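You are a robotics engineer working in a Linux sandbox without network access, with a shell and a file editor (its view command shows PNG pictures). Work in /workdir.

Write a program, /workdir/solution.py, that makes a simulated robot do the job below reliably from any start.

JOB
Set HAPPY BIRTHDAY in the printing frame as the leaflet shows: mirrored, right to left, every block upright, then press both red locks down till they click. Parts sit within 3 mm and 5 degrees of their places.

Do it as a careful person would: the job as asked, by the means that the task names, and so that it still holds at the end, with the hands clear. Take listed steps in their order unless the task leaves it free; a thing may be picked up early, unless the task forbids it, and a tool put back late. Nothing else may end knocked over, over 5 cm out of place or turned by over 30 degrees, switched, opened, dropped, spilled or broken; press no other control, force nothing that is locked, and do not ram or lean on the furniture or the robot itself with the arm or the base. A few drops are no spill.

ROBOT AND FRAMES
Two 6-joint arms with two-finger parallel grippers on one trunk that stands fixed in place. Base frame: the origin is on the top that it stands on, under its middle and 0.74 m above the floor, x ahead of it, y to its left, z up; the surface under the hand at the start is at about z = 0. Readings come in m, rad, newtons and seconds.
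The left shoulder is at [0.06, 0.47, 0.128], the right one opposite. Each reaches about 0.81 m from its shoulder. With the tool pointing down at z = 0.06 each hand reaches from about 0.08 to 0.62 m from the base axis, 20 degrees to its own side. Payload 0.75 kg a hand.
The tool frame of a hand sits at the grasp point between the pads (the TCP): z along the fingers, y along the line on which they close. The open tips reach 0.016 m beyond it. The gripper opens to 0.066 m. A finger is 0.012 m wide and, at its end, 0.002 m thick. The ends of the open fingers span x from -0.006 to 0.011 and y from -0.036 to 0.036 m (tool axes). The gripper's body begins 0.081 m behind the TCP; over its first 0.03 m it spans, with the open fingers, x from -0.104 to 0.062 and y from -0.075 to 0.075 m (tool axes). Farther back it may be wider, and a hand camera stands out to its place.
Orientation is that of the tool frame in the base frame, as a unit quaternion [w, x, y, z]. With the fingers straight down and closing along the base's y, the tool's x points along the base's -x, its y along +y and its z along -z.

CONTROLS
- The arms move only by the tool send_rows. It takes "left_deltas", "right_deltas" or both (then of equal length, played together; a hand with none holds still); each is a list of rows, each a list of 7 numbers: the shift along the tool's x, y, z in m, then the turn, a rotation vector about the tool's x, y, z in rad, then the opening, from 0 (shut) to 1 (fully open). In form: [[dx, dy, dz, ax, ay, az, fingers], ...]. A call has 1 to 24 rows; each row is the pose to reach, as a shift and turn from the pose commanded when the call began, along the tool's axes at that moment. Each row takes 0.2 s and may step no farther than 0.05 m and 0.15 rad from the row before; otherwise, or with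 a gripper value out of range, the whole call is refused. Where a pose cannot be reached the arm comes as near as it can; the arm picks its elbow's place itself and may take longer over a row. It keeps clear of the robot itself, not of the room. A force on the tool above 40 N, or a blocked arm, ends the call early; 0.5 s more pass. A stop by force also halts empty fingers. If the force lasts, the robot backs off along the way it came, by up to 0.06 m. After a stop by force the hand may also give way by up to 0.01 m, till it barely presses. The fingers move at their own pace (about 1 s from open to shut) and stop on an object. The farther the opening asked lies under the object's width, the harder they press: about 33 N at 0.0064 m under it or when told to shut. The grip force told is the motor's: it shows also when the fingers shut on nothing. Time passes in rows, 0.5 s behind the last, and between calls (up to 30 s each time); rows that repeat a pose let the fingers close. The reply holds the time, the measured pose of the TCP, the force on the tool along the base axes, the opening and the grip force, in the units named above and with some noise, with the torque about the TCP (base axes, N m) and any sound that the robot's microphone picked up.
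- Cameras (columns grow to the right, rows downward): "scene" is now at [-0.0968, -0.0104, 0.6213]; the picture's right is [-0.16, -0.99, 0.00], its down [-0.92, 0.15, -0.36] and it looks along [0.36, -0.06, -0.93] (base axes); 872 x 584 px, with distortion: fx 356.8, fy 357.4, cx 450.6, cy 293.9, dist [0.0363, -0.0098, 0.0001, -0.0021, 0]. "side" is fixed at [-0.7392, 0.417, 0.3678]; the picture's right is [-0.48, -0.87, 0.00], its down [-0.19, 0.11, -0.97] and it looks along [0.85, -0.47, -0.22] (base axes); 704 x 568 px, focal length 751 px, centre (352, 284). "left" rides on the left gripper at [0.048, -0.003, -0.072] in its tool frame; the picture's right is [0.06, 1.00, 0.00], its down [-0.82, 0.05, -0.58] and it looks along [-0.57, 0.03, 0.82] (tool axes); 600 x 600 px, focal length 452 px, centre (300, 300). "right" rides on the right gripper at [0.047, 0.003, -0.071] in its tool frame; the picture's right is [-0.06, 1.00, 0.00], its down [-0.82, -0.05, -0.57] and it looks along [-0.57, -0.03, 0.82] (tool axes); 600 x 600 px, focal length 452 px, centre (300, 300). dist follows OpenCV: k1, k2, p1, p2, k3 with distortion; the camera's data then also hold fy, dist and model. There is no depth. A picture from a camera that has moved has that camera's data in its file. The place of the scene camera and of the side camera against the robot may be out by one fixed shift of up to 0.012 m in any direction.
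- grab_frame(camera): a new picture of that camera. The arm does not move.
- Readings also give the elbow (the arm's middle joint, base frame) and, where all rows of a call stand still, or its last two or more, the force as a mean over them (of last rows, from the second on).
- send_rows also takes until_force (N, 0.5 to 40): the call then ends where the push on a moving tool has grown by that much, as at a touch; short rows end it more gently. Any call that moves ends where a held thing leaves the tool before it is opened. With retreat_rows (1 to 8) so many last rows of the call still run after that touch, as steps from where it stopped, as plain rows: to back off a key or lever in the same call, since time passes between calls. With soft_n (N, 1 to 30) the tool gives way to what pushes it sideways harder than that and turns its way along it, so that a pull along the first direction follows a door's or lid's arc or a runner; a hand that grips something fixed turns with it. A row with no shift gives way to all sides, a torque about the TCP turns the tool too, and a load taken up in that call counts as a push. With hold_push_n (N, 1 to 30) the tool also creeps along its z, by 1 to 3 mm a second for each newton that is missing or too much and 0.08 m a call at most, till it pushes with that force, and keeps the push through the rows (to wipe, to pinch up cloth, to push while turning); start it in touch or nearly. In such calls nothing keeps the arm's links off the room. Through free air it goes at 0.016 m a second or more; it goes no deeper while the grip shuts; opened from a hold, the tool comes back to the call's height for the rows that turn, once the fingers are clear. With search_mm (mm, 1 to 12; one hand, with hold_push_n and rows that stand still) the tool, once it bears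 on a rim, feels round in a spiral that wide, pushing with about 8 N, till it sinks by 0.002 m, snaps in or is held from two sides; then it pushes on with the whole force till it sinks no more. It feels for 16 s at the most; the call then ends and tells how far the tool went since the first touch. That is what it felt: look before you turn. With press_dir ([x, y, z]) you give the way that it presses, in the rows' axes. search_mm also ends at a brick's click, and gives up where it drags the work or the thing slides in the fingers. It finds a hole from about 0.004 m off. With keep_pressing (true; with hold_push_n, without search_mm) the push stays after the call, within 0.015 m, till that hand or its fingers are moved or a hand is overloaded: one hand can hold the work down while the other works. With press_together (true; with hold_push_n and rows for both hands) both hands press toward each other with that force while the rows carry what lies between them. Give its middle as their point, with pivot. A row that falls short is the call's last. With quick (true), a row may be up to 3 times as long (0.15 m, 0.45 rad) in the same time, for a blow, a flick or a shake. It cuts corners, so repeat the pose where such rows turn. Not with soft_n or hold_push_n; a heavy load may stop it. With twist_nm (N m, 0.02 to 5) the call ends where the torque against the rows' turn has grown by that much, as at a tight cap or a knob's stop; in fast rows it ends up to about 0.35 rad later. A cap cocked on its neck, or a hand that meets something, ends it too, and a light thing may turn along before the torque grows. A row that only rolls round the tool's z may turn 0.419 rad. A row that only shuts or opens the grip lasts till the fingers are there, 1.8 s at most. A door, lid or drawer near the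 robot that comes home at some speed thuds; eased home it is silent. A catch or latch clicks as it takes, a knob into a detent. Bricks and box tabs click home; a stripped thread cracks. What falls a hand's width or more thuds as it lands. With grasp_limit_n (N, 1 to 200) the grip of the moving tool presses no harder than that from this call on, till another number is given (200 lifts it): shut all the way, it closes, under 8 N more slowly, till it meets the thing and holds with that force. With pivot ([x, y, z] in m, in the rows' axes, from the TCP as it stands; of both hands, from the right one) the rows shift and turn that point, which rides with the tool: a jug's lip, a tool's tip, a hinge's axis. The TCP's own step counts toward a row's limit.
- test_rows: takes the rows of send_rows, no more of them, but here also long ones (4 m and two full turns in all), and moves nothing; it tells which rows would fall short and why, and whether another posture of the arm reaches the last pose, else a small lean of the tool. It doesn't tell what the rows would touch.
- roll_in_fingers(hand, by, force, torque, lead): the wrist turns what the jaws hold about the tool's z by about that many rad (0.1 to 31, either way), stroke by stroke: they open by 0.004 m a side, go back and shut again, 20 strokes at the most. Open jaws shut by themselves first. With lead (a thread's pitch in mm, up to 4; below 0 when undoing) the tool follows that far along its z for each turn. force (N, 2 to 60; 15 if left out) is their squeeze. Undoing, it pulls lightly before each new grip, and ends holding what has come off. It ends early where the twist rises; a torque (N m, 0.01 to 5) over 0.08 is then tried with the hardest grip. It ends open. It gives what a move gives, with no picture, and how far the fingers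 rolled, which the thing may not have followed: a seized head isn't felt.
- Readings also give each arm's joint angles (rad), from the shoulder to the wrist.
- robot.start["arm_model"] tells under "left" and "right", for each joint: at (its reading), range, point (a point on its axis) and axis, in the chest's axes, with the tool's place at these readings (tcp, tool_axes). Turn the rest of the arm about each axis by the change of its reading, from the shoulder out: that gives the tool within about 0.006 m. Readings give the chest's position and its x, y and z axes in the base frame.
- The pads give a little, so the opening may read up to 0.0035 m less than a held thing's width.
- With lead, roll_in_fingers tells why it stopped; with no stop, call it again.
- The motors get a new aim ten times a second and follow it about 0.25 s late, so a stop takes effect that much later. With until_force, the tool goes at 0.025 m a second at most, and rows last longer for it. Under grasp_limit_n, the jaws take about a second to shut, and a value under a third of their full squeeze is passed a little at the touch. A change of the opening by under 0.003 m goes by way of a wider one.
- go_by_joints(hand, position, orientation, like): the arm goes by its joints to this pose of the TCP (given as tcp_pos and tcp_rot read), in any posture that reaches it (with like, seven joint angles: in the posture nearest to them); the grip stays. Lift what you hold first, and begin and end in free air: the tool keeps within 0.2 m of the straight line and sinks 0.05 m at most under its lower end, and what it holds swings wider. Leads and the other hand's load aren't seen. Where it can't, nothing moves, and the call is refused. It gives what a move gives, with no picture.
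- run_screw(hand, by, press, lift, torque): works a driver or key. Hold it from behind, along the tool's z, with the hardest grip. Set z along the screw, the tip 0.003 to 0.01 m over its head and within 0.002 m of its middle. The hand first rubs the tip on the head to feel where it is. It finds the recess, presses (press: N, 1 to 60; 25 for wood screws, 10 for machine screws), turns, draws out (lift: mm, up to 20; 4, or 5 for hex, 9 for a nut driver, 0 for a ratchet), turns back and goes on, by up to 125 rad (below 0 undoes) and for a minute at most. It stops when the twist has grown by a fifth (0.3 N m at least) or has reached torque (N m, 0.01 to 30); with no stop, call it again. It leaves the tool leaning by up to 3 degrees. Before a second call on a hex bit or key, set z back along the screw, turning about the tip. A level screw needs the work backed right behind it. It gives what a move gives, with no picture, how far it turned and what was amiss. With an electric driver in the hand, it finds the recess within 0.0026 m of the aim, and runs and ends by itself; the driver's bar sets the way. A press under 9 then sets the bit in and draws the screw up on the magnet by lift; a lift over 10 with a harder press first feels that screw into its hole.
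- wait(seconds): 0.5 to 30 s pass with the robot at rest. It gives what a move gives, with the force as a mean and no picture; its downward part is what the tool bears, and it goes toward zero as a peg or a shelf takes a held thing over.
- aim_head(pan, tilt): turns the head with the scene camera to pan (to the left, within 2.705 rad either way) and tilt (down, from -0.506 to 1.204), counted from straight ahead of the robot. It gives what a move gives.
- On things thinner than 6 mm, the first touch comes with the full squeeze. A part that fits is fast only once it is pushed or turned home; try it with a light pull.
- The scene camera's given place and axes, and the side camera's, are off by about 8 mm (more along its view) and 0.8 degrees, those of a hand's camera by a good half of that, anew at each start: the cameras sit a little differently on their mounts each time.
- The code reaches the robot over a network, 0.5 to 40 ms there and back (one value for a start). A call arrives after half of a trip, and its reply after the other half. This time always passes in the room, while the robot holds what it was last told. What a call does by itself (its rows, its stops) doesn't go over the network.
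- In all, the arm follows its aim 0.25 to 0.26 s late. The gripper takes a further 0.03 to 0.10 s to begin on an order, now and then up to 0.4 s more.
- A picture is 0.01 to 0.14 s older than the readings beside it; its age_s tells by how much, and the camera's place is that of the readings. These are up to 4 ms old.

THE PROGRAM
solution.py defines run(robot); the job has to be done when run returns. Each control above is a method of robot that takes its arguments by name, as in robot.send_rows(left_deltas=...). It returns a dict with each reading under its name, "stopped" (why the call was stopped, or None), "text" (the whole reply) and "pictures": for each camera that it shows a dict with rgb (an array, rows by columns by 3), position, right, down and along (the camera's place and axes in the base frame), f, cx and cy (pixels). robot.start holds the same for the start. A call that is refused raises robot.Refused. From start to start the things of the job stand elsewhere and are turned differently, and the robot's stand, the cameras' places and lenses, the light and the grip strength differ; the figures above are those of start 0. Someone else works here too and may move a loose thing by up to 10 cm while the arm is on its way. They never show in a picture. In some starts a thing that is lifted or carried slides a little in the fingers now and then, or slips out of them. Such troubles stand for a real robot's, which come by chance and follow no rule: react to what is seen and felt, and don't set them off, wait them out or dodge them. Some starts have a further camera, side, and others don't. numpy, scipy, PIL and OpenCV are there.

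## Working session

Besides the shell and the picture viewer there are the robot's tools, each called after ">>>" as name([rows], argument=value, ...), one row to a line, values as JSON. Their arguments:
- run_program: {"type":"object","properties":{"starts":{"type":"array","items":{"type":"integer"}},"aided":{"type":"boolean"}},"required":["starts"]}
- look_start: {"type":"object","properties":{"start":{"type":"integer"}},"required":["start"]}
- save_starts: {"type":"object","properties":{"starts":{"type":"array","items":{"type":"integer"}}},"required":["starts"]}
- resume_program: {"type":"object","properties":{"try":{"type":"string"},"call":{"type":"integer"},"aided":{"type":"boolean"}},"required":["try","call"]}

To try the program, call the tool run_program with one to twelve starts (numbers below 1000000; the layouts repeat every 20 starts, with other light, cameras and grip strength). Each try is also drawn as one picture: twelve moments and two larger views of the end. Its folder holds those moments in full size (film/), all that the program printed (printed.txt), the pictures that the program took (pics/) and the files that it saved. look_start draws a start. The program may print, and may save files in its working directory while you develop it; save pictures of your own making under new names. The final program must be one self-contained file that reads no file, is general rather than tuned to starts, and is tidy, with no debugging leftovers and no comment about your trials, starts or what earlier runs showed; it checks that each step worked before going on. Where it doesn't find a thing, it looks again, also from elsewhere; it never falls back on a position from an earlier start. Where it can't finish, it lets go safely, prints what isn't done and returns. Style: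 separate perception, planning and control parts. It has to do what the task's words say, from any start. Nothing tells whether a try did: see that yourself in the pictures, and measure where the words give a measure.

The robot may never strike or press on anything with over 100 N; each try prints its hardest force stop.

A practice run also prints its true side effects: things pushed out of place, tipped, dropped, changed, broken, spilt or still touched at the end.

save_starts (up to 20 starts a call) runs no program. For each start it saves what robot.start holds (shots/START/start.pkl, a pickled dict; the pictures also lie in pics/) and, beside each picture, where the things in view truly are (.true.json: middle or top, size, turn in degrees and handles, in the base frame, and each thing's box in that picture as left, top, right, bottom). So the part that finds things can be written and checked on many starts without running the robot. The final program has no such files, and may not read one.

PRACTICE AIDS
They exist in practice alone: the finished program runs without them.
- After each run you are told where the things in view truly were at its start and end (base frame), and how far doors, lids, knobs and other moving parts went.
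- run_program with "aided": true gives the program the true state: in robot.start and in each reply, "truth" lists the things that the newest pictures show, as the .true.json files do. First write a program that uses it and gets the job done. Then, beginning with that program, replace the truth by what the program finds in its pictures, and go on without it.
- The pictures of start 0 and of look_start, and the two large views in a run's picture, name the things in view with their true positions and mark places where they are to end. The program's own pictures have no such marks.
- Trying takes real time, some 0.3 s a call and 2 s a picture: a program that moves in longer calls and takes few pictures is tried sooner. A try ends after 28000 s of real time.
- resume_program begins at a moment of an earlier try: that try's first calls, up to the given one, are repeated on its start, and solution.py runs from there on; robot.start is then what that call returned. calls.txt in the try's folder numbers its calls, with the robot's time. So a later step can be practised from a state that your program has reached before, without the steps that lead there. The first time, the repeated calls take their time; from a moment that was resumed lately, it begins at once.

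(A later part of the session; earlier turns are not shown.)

>>> run_program(starts=[17,3,13], aided=true)

```text
start 17: the program ran to its end; ended at 91 s after 64 calls; force stops 0; side effects: none; picture: runs/016_start17/film.png
truly, at the start (base frame, m): printing frame middle [0.151, -0.017, 0.009], turned -90.0 degrees; candle ornament block middle [0.12, -0.235, 0.02], turned -90.0 degrees; letter h block middle [0.18, -0.175, 0.02], turned -88.0 degrees; letter a block middle [0.178, 0.222, 0.02], turned -90.0 degrees; letter p block middle [0.06, -0.175, 0.02], turned -94.0 degrees; letter p block middle [0.06, -0.295, 0.02], turned -87.0 degrees; letter y block middle [0.24, -0.235, 0.02], turned -88.0 degrees; candle ornament block middle [0.116, 0.28, 0.02], turned -87.0 degrees; letter b block middle [0.056, 0.277, 0.02], turned -84.0 degrees; letter i block middle [0.118, 0.22, 0.02], turned -87.0 degrees; letter r block middle [0.12, -0.175, 0.02], turned -84.0 degrees; letter t block middle [0.121, 0.16, 0.02], turned -91.0 degrees; letter h block middle [0.18, -0.235, 0.02], turned -89.0 degrees; letter d block middle [0.176, 0.282, 0.02], turned -88.0 degrees; letter a block middle [0.06, -0.235, 0.02], turned -92.0 degrees; letter y block middle [0.058, 0.217, 0.02], turned -86.0 degrees
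truly, at the end (base frame, m): printing frame middle [0.151, -0.017, 0.009], turned -90.0 degrees; candle ornament block middle [0.175, -0.092, 0.02], turned -90.0 degrees; letter h block middle [0.18, -0.175, 0.02], turned -88.0 degrees; letter a block middle [0.178, 0.222, 0.02], turned -90.0 degrees; letter p block middle [0.06, -0.175, 0.02], turned -94.0 degrees; letter p block middle [0.06, -0.295, 0.02], turned -87.0 degrees; letter y block middle [0.24, -0.235, 0.02], turned -88.0 degrees; candle ornament block middle [0.116, 0.28, 0.02], turned -87.0 degrees; letter b block middle [0.056, 0.277, 0.02], turned -84.0 degrees; letter i block middle [0.118, 0.22, 0.02], turned -87.0 degrees; letter r block middle [0.12, -0.175, 0.02], turned -84.0 degrees; letter t block middle [0.121, 0.16, 0.02], turned -91.0 degrees; letter h block middle [0.223, -0.188, 0.02], turned -86.0 degrees; letter d block middle [0.176, 0.282, 0.02], turned -88.0 degrees; letter a block middle [0.06, -0.235, 0.02], turned -92.0 degrees; letter y block middle [0.058, 0.217, 0.02], turned -86.0 degrees
Traceback (most recent call last):
  File "solution.py", line 1696, in run
    try: _run(Recorder(robot))
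         ~~~~^^^^^^^^^^^^^^^^^
  File "solution.py", line 1718, in _run
    for slot in job.slots[:3]: job.fill(slot)
                               ~~~~~~~~^^^^^^
  File "solution.py", line 1567, in fill
    plan = self.pick(min(parts, key=lambda part: (part.pose.tilt < 0.2, part.middle[1])), slot)
  File "solution.py", line 1487, in pick
    raise Setback(f"the {part.kind} is no longer where it was")
<run_path>.Setback: the H is no longer where it was
Traceback (most recent call last):
  File "solution.py", line 1696, in run
    try: _run(Recorder(robot))
         ~~~~^^^^^^^^^^^^^^^^^
  File "solution.py", line 1718, in _run
    for slot in job.slots[:3]: job.fill(slot)
                               ~~~~~~~~^^^^^^
  File "solution.py", line 1567, in fill
    plan = self.pick(min(parts, key=lambda part: (part.pose.tilt < 0.2, part.middle[1])), slot)
  File "solution.py", line 1487, in pick
    raise Setback(f"the {part.kind} is no longer where it was")
<run_path>.Setback: the H is no longer where it was

start 3: the program ran to its end; ended at 492 s after 323 calls; force stops 0; side effects: none; picture: runs/016_start3/film.png
truly, at the start (base frame, m): printing frame middle [0.156, 0.001, 0.009], turned -97.0 degrees; candle ornament block middle [0.12, -0.235, 0.02], turned -90.0 degrees; letter h block middle [0.18, -0.175, 0.02], turned -88.0 degrees; letter a block middle [0.18, 0.235, 0.02], turned -93.0 degrees; letter p block middle [0.06, -0.175, 0.02], turned -94.0 degrees; letter p block middle [0.06, -0.295, 0.02], turned -87.0 degrees; letter y block middle [0.24, -0.235, 0.02], turned -88.0 degrees; candle ornament block middle [0.12, 0.295, 0.02], turned -90.0 degrees; letter b block middle [0.06, 0.295, 0.02], turned -86.0 degrees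; letter i block middle [0.12, 0.235, 0.02], turned -89.0 degrees; letter r block middle [0.12, -0.175, 0.02], turned -84.0 degrees; letter t block middle [0.12, 0.175, 0.02], turned -94.0 degrees; letter h block middle [0.18, -0.235, 0.02], turned -89.0 degrees; letter d block middle [0.18, 0.295, 0.02], turned -90.0 degrees; letter a block middle [0.06, -0.235, 0.02], turned -92.0 degrees; letter y block middle [0.06, 0.235, 0.02], turned -89.0 degrees
truly, at the end (base frame, m): printing frame middle [0.156, 0.001, 0.009], turned -97.0 degrees; candle ornament block middle [0.172, -0.076, 0.02], turned -97.0 degrees; letter h block middle [0.264, -0.079, 0.013], turned -112.0 degrees; letter a block middle [0.178, 0.005, 0.024], turned -98.0 degrees; letter p block middle [0.125, -0.047, 0.022], turned 169.0 degrees; letter p block middle [0.089, -0.293, 0.02], turned -160.0 degrees; letter y block middle [0.253, -0.179, 0.019], turned -177.0 degrees; candle ornament block middle [0.12, 0.295, 0.02], turned -90.0 degrees; letter b block middle [0.088, 0.276, 0.018], turned 79.0 degrees; letter i block middle [0.118, 0.23, 0.014], turned 42.0 degrees; letter r block middle [0.087, -0.15, 0.02], turned -111.0 degrees; letter t block middle [0.158, 0.072, 0.029], turned -106.0 degrees; letter h block middle [0.175, -0.052, 0.02], turned -97.0 degrees; letter d block middle [0.332, -0.066, 0.011], turned -22.0 degrees; letter a block middle [0.177, -0.03, 0.02], turned -97.0 degrees; letter y block middle [0.051, 0.205, 0.02], turned -88.0 degrees
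R ([0.088, -0.15, 0.02], 180)
P ([0.086, -0.298, 0.018], 90)
Y ([0.254, -0.179, 0.019], 90)
P ([0.125, -0.047, 0.022], 85)
lock None
H ([0.175, -0.052, 0.02], 0)
I ([0.118, 0.23, 0.014], 90)
B ([0.088, 0.276, 0.018], 90)
T ([0.158, 0.072, 0.029], 0)
D None
candles skipped min() iterable argument is empty
Y skipped the Y is no longer where it was
A ([0.178, 0.005, 0.024], 31)
E None

start 13: the program ran to its end; ended at 551 s after 350 calls; force stops 0; side effects: none; picture: runs/016_start13/film.png
truly, at the start (base frame, m): printing frame middle [0.173, 0.004, 0.009], turned -77.0 degrees; candle ornament block middle [0.12, -0.235, 0.02], turned -90.0 degrees; letter h block middle [0.18, -0.175, 0.02], turned -88.0 degrees; letter a block middle [0.172, 0.247, 0.02], turned -97.0 degrees; letter p block middle [0.06, -0.175, 0.02], turned -94.0 degrees; letter p block middle [0.06, -0.295, 0.02], turned -87.0 degrees; letter y block middle [0.24, -0.235, 0.02], turned -88.0 degrees; candle ornament block middle [0.116, 0.311, 0.02], turned -94.0 degrees; letter b block middle [0.057, 0.315, 0.02], turned -90.0 degrees; letter i block middle [0.112, 0.251, 0.02], turned -93.0 degrees; letter r block middle [0.12, -0.175, 0.02], turned -84.0 degrees; letter t block middle [0.108, 0.191, 0.02], turned -97.0 degrees; letter h block middle [0.18, -0.235, 0.02], turned -89.0 degrees; letter d block middle [0.176, 0.307, 0.02], turned -94.0 degrees; letter a block middle [0.06, -0.235, 0.02], turned -92.0 degrees; letter y block middle [0.053, 0.255, 0.02], turned -93.0 degrees
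truly, at the end (base frame, m): printing frame middle [0.173, 0.004, 0.009], turned -77.0 degrees; candle ornament block middle [0.213, -0.063, 0.02], turned -77.0 degrees; letter h block middle [0.259, 0.007, 0.011], turned -71.0 degrees; letter a block middle [0.194, 0.019, 0.024], turned -66.0 degrees; letter p block middle [0.16, -0.062, 0.02], turned -173.0 degrees; letter p block middle [0.038, -0.3, 0.021], turned -92.0 degrees; letter y block middle [0.35, -0.233, 0.012], turned 98.0 degrees; candle ornament block middle [0.195, 0.272, 0.022], turned 85.0 degrees; letter b block middle [0.028, 0.386, 0.01], turned 162.0 degrees; letter i block middle [0.111, 0.254, 0.014], turned 73.0 degrees; letter r block middle [-0.024, -0.054, 0.01], turned 107.0 degrees; letter t block middle [0.137, 0.056, 0.024], turned -89.0 degrees; letter h block middle [0.208, -0.039, 0.02], turned -77.0 degrees; letter d block middle [0.327, 0.022, 0.012], turned -10.0 degrees; letter a block middle [0.203, -0.017, 0.02], turned -77.0 degrees; letter y block middle [0.207, 0.132, 0.011], turned 176.0 degrees
R None
P ([0.038, -0.3, 0.021], 90)
Y None
P ([0.16, -0.062, 0.02], 114)
lock None
H ([0.208, -0.039, 0.02], 0)
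I ([0.111, 0.254, 0.014], 90)
B None
T ([0.137, 0.056, 0.024], 29)
D None
candles None
Y None
A ([0.194, 0.019, 0.024], 30)
E None
```

```bash
cd /workdir; ls; wc -l parts/*.py; cat build.py
```

```text
blockviews.pkl
build.py
cal.pkl
dev.py
devshim.py
ed.py
explore_lib.py
fitlib.py
frameviews.pkl
frameviews2.pkl
frameviews3.pkl
glyphviews.pkl
held_012_start1.pkl
held_012_start4.pkl
held_012_start7.pkl
kin.py
lockviews.pkl
mont.py
parts
parts_v1
parts_v2
pics
plot.py
runs
shots
solution.py
st.py
start0
t1.py
t10.py
t11.py
t12.py
t13.py
t14.py
t15.py
t16.py
t17.py
t18.py
t19.py
t2.py
t20.py
t21.py
t22.py
t23.py
t24.py
t25.py
t26.py
t27.py
t28.py
t29.py
t3.py
t30.py
t31.py
t32.py
t33.py
t34.py
t35.py
t36.py
t37.py
t38.py
t39.py
t4.py
t5.py
t6.py
t7.py
t8.py
t9.py
tr.py
v
x1.py
x2.py
x3.py
x4.py
x5.py
  113 parts/a_base.py
  160 parts/b_models.py
  181 parts/c_view.py
  323 parts/d_things.py
   91 parts/e_body.py
  226 parts/f_plan.py
  174 parts/g_arm.py
  395 parts/h_job.py
 1663 total
import glob,sys
src=''.join(open(f).read()+('\n' if 0 else '') for f in sorted(glob.glob('/workdir/parts/[a-y]_*.py')))
src=src.replace('\n\n# =====','\n\n\n# =====').replace('\n\n\n\n# =====','\n\n\n# =====').replace('import Rotation\n\n\n','import Rotation\n\n')
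if 'final' in sys.argv: src=''.join(l for l in src.splitlines(True) if not l.rstrip().endswith('# dev'))
else: src+=open('/workdir/devshim.py').read()
for a in sys.argv[1:]:
    if a.endswith('.py'): src+='\n'+open(a).read()
open('/workdir/solution.py','w').write(src);compile(src,'s','exec');print(len(src.splitlines()),'lines')
```

```bash
cd /workdir; cat parts/a_base.py parts/b_models.py parts/c_view.py
```

```text
"""Set HAPPY BIRTHDAY in a printing frame, mirrored and right to left, and lock both rows.

Lengths are in millimetres and angles in radians unless a name says otherwise. The file runs from
geometry and models over perception and planning to control and the job itself.
"""
import itertools
from dataclasses import dataclass, field, replace
from functools import cached_property, lru_cache

import cv2
import numpy as np
from numpy.lib.stride_tricks import sliding_window_view
from scipy.ndimage import gaussian_filter1d, map_coordinates
from scipy.optimize import least_squares
from scipy.spatial.transform import Rotation

# ======================================================================================================
# Geometry
# ======================================================================================================

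DEG = np.pi / 180
UP = np.array([0.0, 0.0, 1.0])


def vec(*values):
    return np.array(values, float)


def unit(v):
    return v / np.linalg.norm(v, axis=-1, keepdims=True)


def turn(rotvec):
    return Rotation.from_rotvec(rotvec).as_matrix()


def rotvec_of(matrix):
    return Rotation.from_matrix(matrix).as_rotvec()


def wrap(angle, period=2 * np.pi):
    return (angle + period / 2) % period - period / 2


@dataclass(frozen=True)
class Pose:
    """A rigid placement: x_outer = R x_inner + p."""
    R: np.ndarray
    p: np.ndarray

    @staticmethod
    def at(x=0.0, y=0.0, z=0.0, yaw=0.0):
        return Pose(turn(yaw * UP), vec(x, y, z))

    @staticmethod
    def from_step(step):
        """From six numbers: a shift, then a rotation vector."""
        return Pose(turn(step[3:]), np.array(step[:3], float))

    def __matmul__(self, other):
        return Pose(self.R @ other.R, self.R @ other.p + self.p)

    def __call__(self, points):
        return np.asarray(points, float) @ self.R.T + self.p

    @property
    def inv(self):
        return Pose(self.R.T, -self.R.T @ self.p)

    @property
    def step(self):
        return np.r_[self.p, rotvec_of(self.R)]

    @property
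    def yaw(self):
        return np.arctan2(self.R[1, 0] - self.R[0, 1], self.R[0, 0] + self.R[1, 1])

    @property
    def tilt(self):
        return np.arccos(np.clip(self.R[2, 2], -1, 1))

    def shifted(self, shift):
        return Pose(self.R, self.p + shift)

    def levelled(self):
        return Pose.at(*self.p, self.yaw)

    def error_to(self, other):
        """Shift and rotation vector, in the outer axes, that lead to the other pose."""
        return np.r_[other.p - self.p, rotvec_of(other.R @ self.R.T)]

    def toward(self, other, share):
        error = self.error_to(other) * share
        return Pose(turn(error[3:]) @ self.R, self.p + error[:3])


def box_corners(low, high):
    return np.array(list(itertools.product(*zip(low, high))), float)


def box_distance(points, corners):
    """How near some points come to a box that lies along their axes; negative if one is inside."""
    beyond = np.maximum(corners.min(0) - points, points - corners.max(0))
    return (np.linalg.norm(np.maximum(beyond, 0), axis=1) + np.minimum(beyond.max(1), 0)).min()


def squared_up(R):
    """The nearest orientation that has one of its axes upright, and the angle to that."""
    k = np.argmax(abs(R[2]))
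    axis = np.cross(R[:, k] * np.sign(R[2, k]), UP)
    angle = np.arcsin(min(np.linalg.norm(axis), 1.0))
    return turn(axis / np.sinc(angle / np.pi)) @ R, angle


# ======================================================================================================
# What the things are like
#
# The frame and every part have their origin under their middle. x points to the top of the letters,
# y to the left (toward the locks), z up.
# ======================================================================================================

CANDLES, LOCK = "candles", "lock"
ROWS = ((CANDLES, "H", "A", "P", "P", "Y", CANDLES), tuple("BIRTHDAY"))  # far row first, each from the right

FRAME_HALF = (58.0, 105.0)
FRAME_TOP = 16.6
FRAME_FLOOR, CHANNEL_RIM = 8.0, 16.1
ROW_X = (25.0, -25.0)
CHANNEL_HALF = (12.9, 88.9)
BAR_X, BAR_HALF_LENGTH, BAR_TOP = (-54.2, -45.0), 50.2, 17.05
DOT_Y, DOT_RADIUS = 80.85, 3.9
TRAY_TOP = 8.0

DEPTH = 25.0  # of every block, across the channel
WIDTHS = {CANDLES: 28.0, "A": 23.0, "B": 20.0, "D": 22.0, "E": 19.0, "H": 21.0, "I": 12.0, "L": 18.0,
          "P": 19.0, "R": 20.0, "T": 20.0, "Y": 22.0, LOCK: 15.6}
BODY_HEIGHT, GLYPH_TOP = 20.0, 23.0
LOCK_DEPTH, LOCK_HEIGHT, LOCK_ROUNDING = 24.7, 20.2, 1.7
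LOCK_TRAVEL = 3.0  # a lock stands this much higher until it is pressed
GLYPH_HALF_HEIGHT, STROKE = 10.75, 3.45
GLYPH_SCALE = 20  # raster cells to the millimetre


def arc(u, v, radius, start_deg, end_deg):
    angles = np.linspace(start_deg, end_deg, 16) * DEG
    return [(u + radius * np.cos(a), v + radius * np.sin(a)) for a in angles]


def bowl(stem, u, top, bottom):
    return [(stem, top)] + arc(u, (top + bottom) / 2, (top - bottom) / 2, 90, 270) + [(stem, bottom)]


def upright(u):
    return [(u, -12), (u, 12)]


def crossbar(left, right, v):
    return [(left, v), (right, v)]


# Middle lines of the mirrored glyphs as they are seen from above: u to the right, v up.
STROKES = {
    "A": [[(-8.75, -12.5), (0.3, 12.5)], [(8.75, -12.5), (-0.3, 12.5)], crossbar(-5, 5, -5.0)],
    "B": [upright(6.65), bowl(6.65, -1.65, 9, 0.45), bowl(6.65, -2.0, 0.45, -9)],
    "D": [upright(7.5), [(7.5, 9)] + arc(-0.8, 2.3, 6.7, 90, 180) + arc(-0.8, -2.3, 6.7, 180, 270) + [(7.5, -9)]],
    "E": [upright(5.9), crossbar(-7.6, 5, 9), crossbar(-5.2, 5, 0), crossbar(-7.6, 5, -9)],
    "H": [upright(-7.2), upright(7.2), crossbar(-6, 6, 0)],
    "I": [upright(0), crossbar(-4.6, 4.6, 9), crossbar(-4.6, 4.6, -9)],
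    "L": [upright(5.4), crossbar(-7.15, 5, -9)],
    "P": [upright(6.0), bowl(6.0, -1.1, 9, -1.2)],
    "R": [upright(6.4), bowl(6.4, -2.1, 9, -0.55), [(-0.55, -1.2), (-8.15, -12.5)]],
    "T": [upright(0), crossbar(-8.15, 8.15, 9)],
    "Y": [[(0, -12), (0, -2.1), (-8.3, 12.5)], [(0, -2.1), (8.3, 12.5)]],
    CANDLES: [[(u, -12), (u, 1.7)] for u in (-8.65, -8.4, -0.13, 0.13, 8.4, 8.65)],
}
FLAMES = [[(u, 11.0)] + arc(u, 5.35, 2.25, 155, 385) for u in (-8.5, 0, 8.5)]


@lru_cache
def glyph_raster(kind):
    """The glyph as a picture of 32 mm square, seen from above with the top of the letter up."""
    middle = 16 * GLYPH_SCALE
    shapes = list(FLAMES) if kind == CANDLES else []
    for line in map(np.array, STROKES[kind]):
        for a, b in zip(line[:-1], line[1:]):
            side = unit(vec(a[1] - b[1], b[0] - a[0])) * STROKE / 2
            shapes.append([a + side, b + side, b - side, a - side])
        shapes += [arc(u, v, STROKE / 2, 0, 360) for u, v in line[1:-1]]
    raster = np.zeros((2 * middle + 1, 2 * middle + 1), np.uint8)
    for shape in shapes:
        cv2.fillPoly(raster, [np.round(middle + np.array(shape) * (1, -1) * GLYPH_SCALE).astype(np.int32)], 1)
    raster[abs(np.arange(len(raster)) - middle) > GLYPH_HALF_HEIGHT * GLYPH_SCALE] = 0
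    return raster


def on_glyph(kind, points):
    cells = np.clip(np.round((16 - points[..., :2]) * GLYPH_SCALE).astype(int), 0, 32 * GLYPH_SCALE)
    return glyph_raster(kind)[cells[..., 0], cells[..., 1]] > 0


@lru_cache
def glyph_outline(kind):
    """Points on the glyph's outline, away from its corners, and their outward normals."""
    points, normals = [], []
    for contour in cv2.findContours(glyph_raster(kind), cv2.RETR_LIST, cv2.CHAIN_APPROX_NONE)[0]:
        line = np.c_[16 - contour[:, 0, ::-1] / GLYPH_SCALE, np.zeros(len(contour))]
        if len(line) < 3 * GLYPH_SCALE:
            continue
        ahead, behind = unit(np.roll(line, -14, 0) - line), unit(line - np.roll(line, 14, 0))
        chosen = np.flatnonzero((ahead * behind).sum(1) > 0.9)[::GLYPH_SCALE]
        normal = np.cross(unit(ahead + behind)[chosen], UP)
        normal[on_glyph(kind, line[chosen] + 0.3 * normal)] *= -1
        points.append(line[chosen])
        normals.append(normal)
    return np.vstack(points), np.vstack(normals)


def half_size(kind):
    return (LOCK_DEPTH if kind == LOCK else DEPTH) / 2, WIDTHS[kind] / 2


def body_height(kind):
    return LOCK_HEIGHT if kind == LOCK else BODY_HEIGHT


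def full_height(kind):
    return LOCK_HEIGHT if kind == LOCK else GLYPH_TOP


def part_corners(kind):
    x, y = half_size(kind)
    return box_corners((-x, -y, 0), (x, y, full_height(kind)))


@dataclass(eq=False)
class Part:
    kind: str
    pose: Pose

    @property
    def corners(self):
        return self.pose(part_corners(self.kind))

    @property
    def middle(self):
        return self.pose(full_height(self.kind) / 2 * UP)

    @property
    def bottom(self):
        return self.corners[:, 2].min()

    def within(self, outer):
        """The same part in outer axes, given the pose of the axes that it is in now."""
        return Part(self.kind, outer @ self.pose)

    def turned_to(self, R):
        """The part in another orientation, with the same middle."""
        return Part(self.kind, Pose(R, self.middle - R @ (full_height(self.kind) / 2 * UP)))

    def distance_to(self, points):
        """How near some points come to the part; negative if one is inside."""
        return box_distance(self.pose.inv(points), part_corners(self.kind))


# The outline of a finger as its hand's camera sees it, in the tool's axes with y counted from the pad:
# down the outer edge, across the end and up the inner edge.
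FINGER = vec((13.9, 13.7, -10.7), (8.55, 1.73, 16.4), (8.55, 0, 16.4), (-1.3, -0.1, 16.3), (-14.7, 3.6, -20.7))
PAD_END = vec(3.3, 0, 16.4)  # midway between the ends of the pads
FULL_OPENING = 66.0


def finger_outline(opening, side):
    return (FINGER + (0, opening / 2, 0)) * (1, side, 1)

# ======================================================================================================
# Perception: pictures and the fitting of edge models
# ======================================================================================================

# The measures of a pixel. BARE is low on the ink of a glyph, and PAINT is high on a lock.
LIGHT, WOOD, YELLOW, RED, BARE, PAINT = range(6)
LEAST_CONTRAST = vec(0.015, 0.012, 0.015, 0.025, 0.012, 0.012)


def blur(image, sigma):
    return cv2.GaussianBlur(image, (0, 0), sigma)


def camera_pose(picture):
    axes = np.array([picture["right"], picture["down"], picture["along"]]).T
    return Pose(Rotation.from_matrix(axes).as_matrix(), 1000 * np.array(picture["position"]))


class View:
    """A picture, balanced so that the table is grey, with the pose of its camera."""

    def __init__(self, picture, pose=None, white=(1.0, 1.0, 1.0)):
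        self.rgb = picture["rgb"].astype(np.float32) / np.float32(white)
        self.pose = camera_pose(picture) if pose is None else pose
        self.focal = vec(picture["f"], picture.get("fy", picture["f"]))
        self.centre = vec(picture["cx"], picture["cy"]) - 0.5
        self.distortion = picture.get("dist")
        self.hidden = np.zeros(self.rgb.shape[:2], np.uint8)

    @cached_property
    def features(self):
        """Log brightness, three colour measures that shadows leave unchanged, and two for exact edges."""
        r, g, b = cv2.split(self.rgb)
        total = r + g + b + 15
        near, wide = blur(total, 2), blur(total, 10)
        return [np.log(total), (r - b) / near, (g - b) / near, (r - g) / near, (2 * r - 1.7 * b) / wide,
                (r - 1.3 * g) / wide]

    @cached_property
    def warmth(self):
        return blur(self.rgb[..., 0] - self.rgb[..., 2], 0.6)

    def project(self, points):
        local = self.pose.inv(points)
        flat = local[..., :2] / np.maximum(local[..., 2:], 1.0)
        if self.distortion is not None:
            k1, k2, p1, p2, k3 = self.distortion
            x, y = flat[..., 0], flat[..., 1]
            r2 = np.minimum(x * x + y * y, 3.0)
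            gain = 1 + k1 * r2 + k2 * r2 ** 2 + k3 * r2 ** 3
            flat = np.stack([x * gain + 2 * p1 * x * y + p2 * (r2 + 2 * x * x),
                             y * gain + 2 * p2 * x * y + p1 * (r2 + 2 * y * y)], -1)
        return flat * self.focal + self.centre

    def shows(self, pixels, hidden=None, margin=4):
        hidden = self.hidden if hidden is None else hidden
        size = vec(*hidden.shape[::-1])
        inside = ((pixels >= margin) & (pixels < size - margin - 1)).all(-1)
        cols, rows = np.moveaxis(np.clip(pixels, 0, size - 1).astype(int), -1, 0)
        return inside & (hidden[rows, cols] == 0)

    def hiding(self, solids, grow=4, onto=None):
        """The hidden pixels, or another mask, together with the outlines of some convex solids."""
        hidden = (self.hidden if onto is None else onto).copy()
        for corners in solids:
            hull = cv2.convexHull(np.clip(self.project(corners), -5000, 5000).astype(np.int32))
            cv2.fillConvexPoly(hidden, hull, 1)
            cv2.polylines(hidden, [hull], True, 1, 2 * grow + 1)
        return hidden

    def sample(self, image, points, hidden=None):
        """Values of an image at a 2-D array of world points, and which of them are in sight."""
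        pixels = np.clip(self.project(points), -5000, 5000).astype(np.float32)
        values = cv2.remap(image, pixels, None, cv2.INTER_LINEAR, borderMode=cv2.BORDER_REPLICATE)
        return values, self.shows(pixels, hidden, margin=0)


class Edges:
    """Points on the edges of a model, each with the colour measure that changes across it.

    A sign of +1 says that the measure rises toward the outer side, -1 that it falls, 0 either.
    """

    def __init__(self):
        self.rows = []

    def add(self, points, along, outward, feature, sign, weight=1.0):
        points = np.atleast_2d(points)
        columns = [points, along, outward, [feature, sign, weight]]
        self.rows.append(np.hstack([np.broadcast_to(c, points.shape) for c in columns]))

    def line(self, start, end, outward, feature, sign, spacing, weight=1.0, inset=1.0):
        start, end = np.array(start, float), np.array(end, float)
        length = np.linalg.norm(end - start)
        count = max(1, round((length - 2 * inset) / spacing))
        steps = inset + (np.arange(count) + 0.5) / count * (length - 2 * inset)
        along = (end - start) / length
        self.add(start + steps[:, None] * along, along, outward, feature, sign, weight)

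    @property
    def table(self):
        return np.vstack(self.rows) if self.rows else np.zeros((0, 12))


@dataclass
class Fit:
    pose: Pose
    seen: np.ndarray         # edge points in sight, counted by colour measure
    matched: np.ndarray      # of those, the ones that lie on an edge of the picture
    information: np.ndarray  # about a step of the pose in its own axes

    def support(self, *features):
        features = list(features) or slice(None)
        return self.matched[features].sum() / max(self.seen[features].sum(), 1)


def edge_profiles(view, table, pose, reach, hidden):
    """For the edge points in sight: their rows, pixels, normals and the contrast along those normals."""
    pixels = view.project(pose(table[:, 0:3]))
    visible = view.shows(pixels, hidden)
    table, pixels = table[visible], pixels[visible]
    along = unit(view.project(pose(table[:, 0:3] + 0.1 * table[:, 3:6])) - pixels)
    normals = np.stack([along[:, 1], -along[:, 0]], 1)
    outward = view.project(pose(table[:, 0:3] + 0.1 * table[:, 6:9])) - pixels
    normals *= np.where((outward * normals).sum(1) < 0, -1, 1)[:, None]
    offsets = np.arange(-reach - 3, reach + 3.1, 0.5)
    grid = (pixels[:, None, None] + offsets[:, None, None] * normals[:, None, None]
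            + np.arange(-2, 3)[:, None] * along[:, None, None])
    values = np.zeros(grid.shape[:2])
    for feature in np.unique(table[:, 9]).astype(int):
        own = table[:, 9] == feature
        values[own] = map_coordinates(view.features[feature], [grid[own, ..., 1], grid[own, ..., 0]],
                                      order=1, mode="nearest").mean(2) / LEAST_CONTRAST[feature]
    slope = 2 * gaussian_filter1d(values, 1.6, axis=1, order=1)[:, 5:-5]
    contrast = np.where(table[:, 10:11] == 0, abs(slope), slope * table[:, 10:11])
    return table, pixels, normals, offsets[5:-5], contrast


def find_edges(view, table, pose, reach, hidden):
    """As edge_profiles, but with the offset of the best edge on each normal (nan if there is none)."""
    table, pixels, normals, offsets, contrast = edge_profiles(view, table, pose, reach, hidden)
    before, here, after = contrast[:, :-2], contrast[:, 1:-1], contrast[:, 2:]
    peaks = np.where((here >= before) & (here > after) & (here > 1), here, 0)
    best = np.argmax(peaks * np.exp(-0.5 * (offsets[1:-1] / reach) ** 2), 1)
    a, b, c, peak = (x[np.arange(len(table)), best] for x in (before, here, after, peaks))
    found = offsets[1:-1][best] + 0.25 * (a - c) / np.minimum(a - 2 * b + c, -1e-9)
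    return table, pixels, normals, np.where(peak > 0, found, np.nan)


def fit_edges(view, model, pose, spread, reaches, hidden=None, expected=None):
    """Move a model until its edges lie on those of the picture.

    model(eye, reach) gives the edges that a camera at eye (in the model's axes) can rely on. spread
    says how far the pose may lie from the expected one: a shift and a turn in the model's own axes.
    """
    expected = pose if expected is None else expected
    prior = np.diag(np.asarray(spread, float) ** -2)
    nudges = [Pose.from_step(step) for step in 1e-4 * np.eye(6)]
    for reach in reaches:
        table = model(pose.inv(view.pose.p), reach).table
        table, pixels, normals, found = find_edges(view, table, pose, reach, hidden)
        have = ~np.isnan(found)
        points, normals, weight = table[have, :3], normals[have], table[have, 11]
        targets = (pixels[have] * normals).sum(1) + found[have]

        def misses(trial):
            return (view.project(trial(points)) * normals).sum(1) - targets

        for scale in np.maximum(reach * vec(0.8, 0.4, 0.25, 0.15, 0.12), 0.5):
            miss = misses(pose)
            jacobian = np.stack([(misses(pose @ nudge) - miss) * 1e4 for nudge in nudges], 1)
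            weighted = jacobian.T * weight / (1 + (miss / scale) ** 2) ** 2 / max(1.0, scale) ** 2
            information = weighted @ jacobian
            pull = weighted @ miss + prior @ (expected.inv @ pose).step
            pose = pose @ Pose.from_step(-np.linalg.solve(information + prior, pull))
    features = table[:, 9].astype(int)
    leeway = np.clip(0.45 * view.focal[0] / np.linalg.norm(pose(points) - view.pose.p, axis=1), 1.2, 2.0)
    matched = features[have][abs(misses(pose)) < leeway]
    return Fit(pose, np.bincount(features, minlength=6), np.bincount(matched, minlength=6), information)
```

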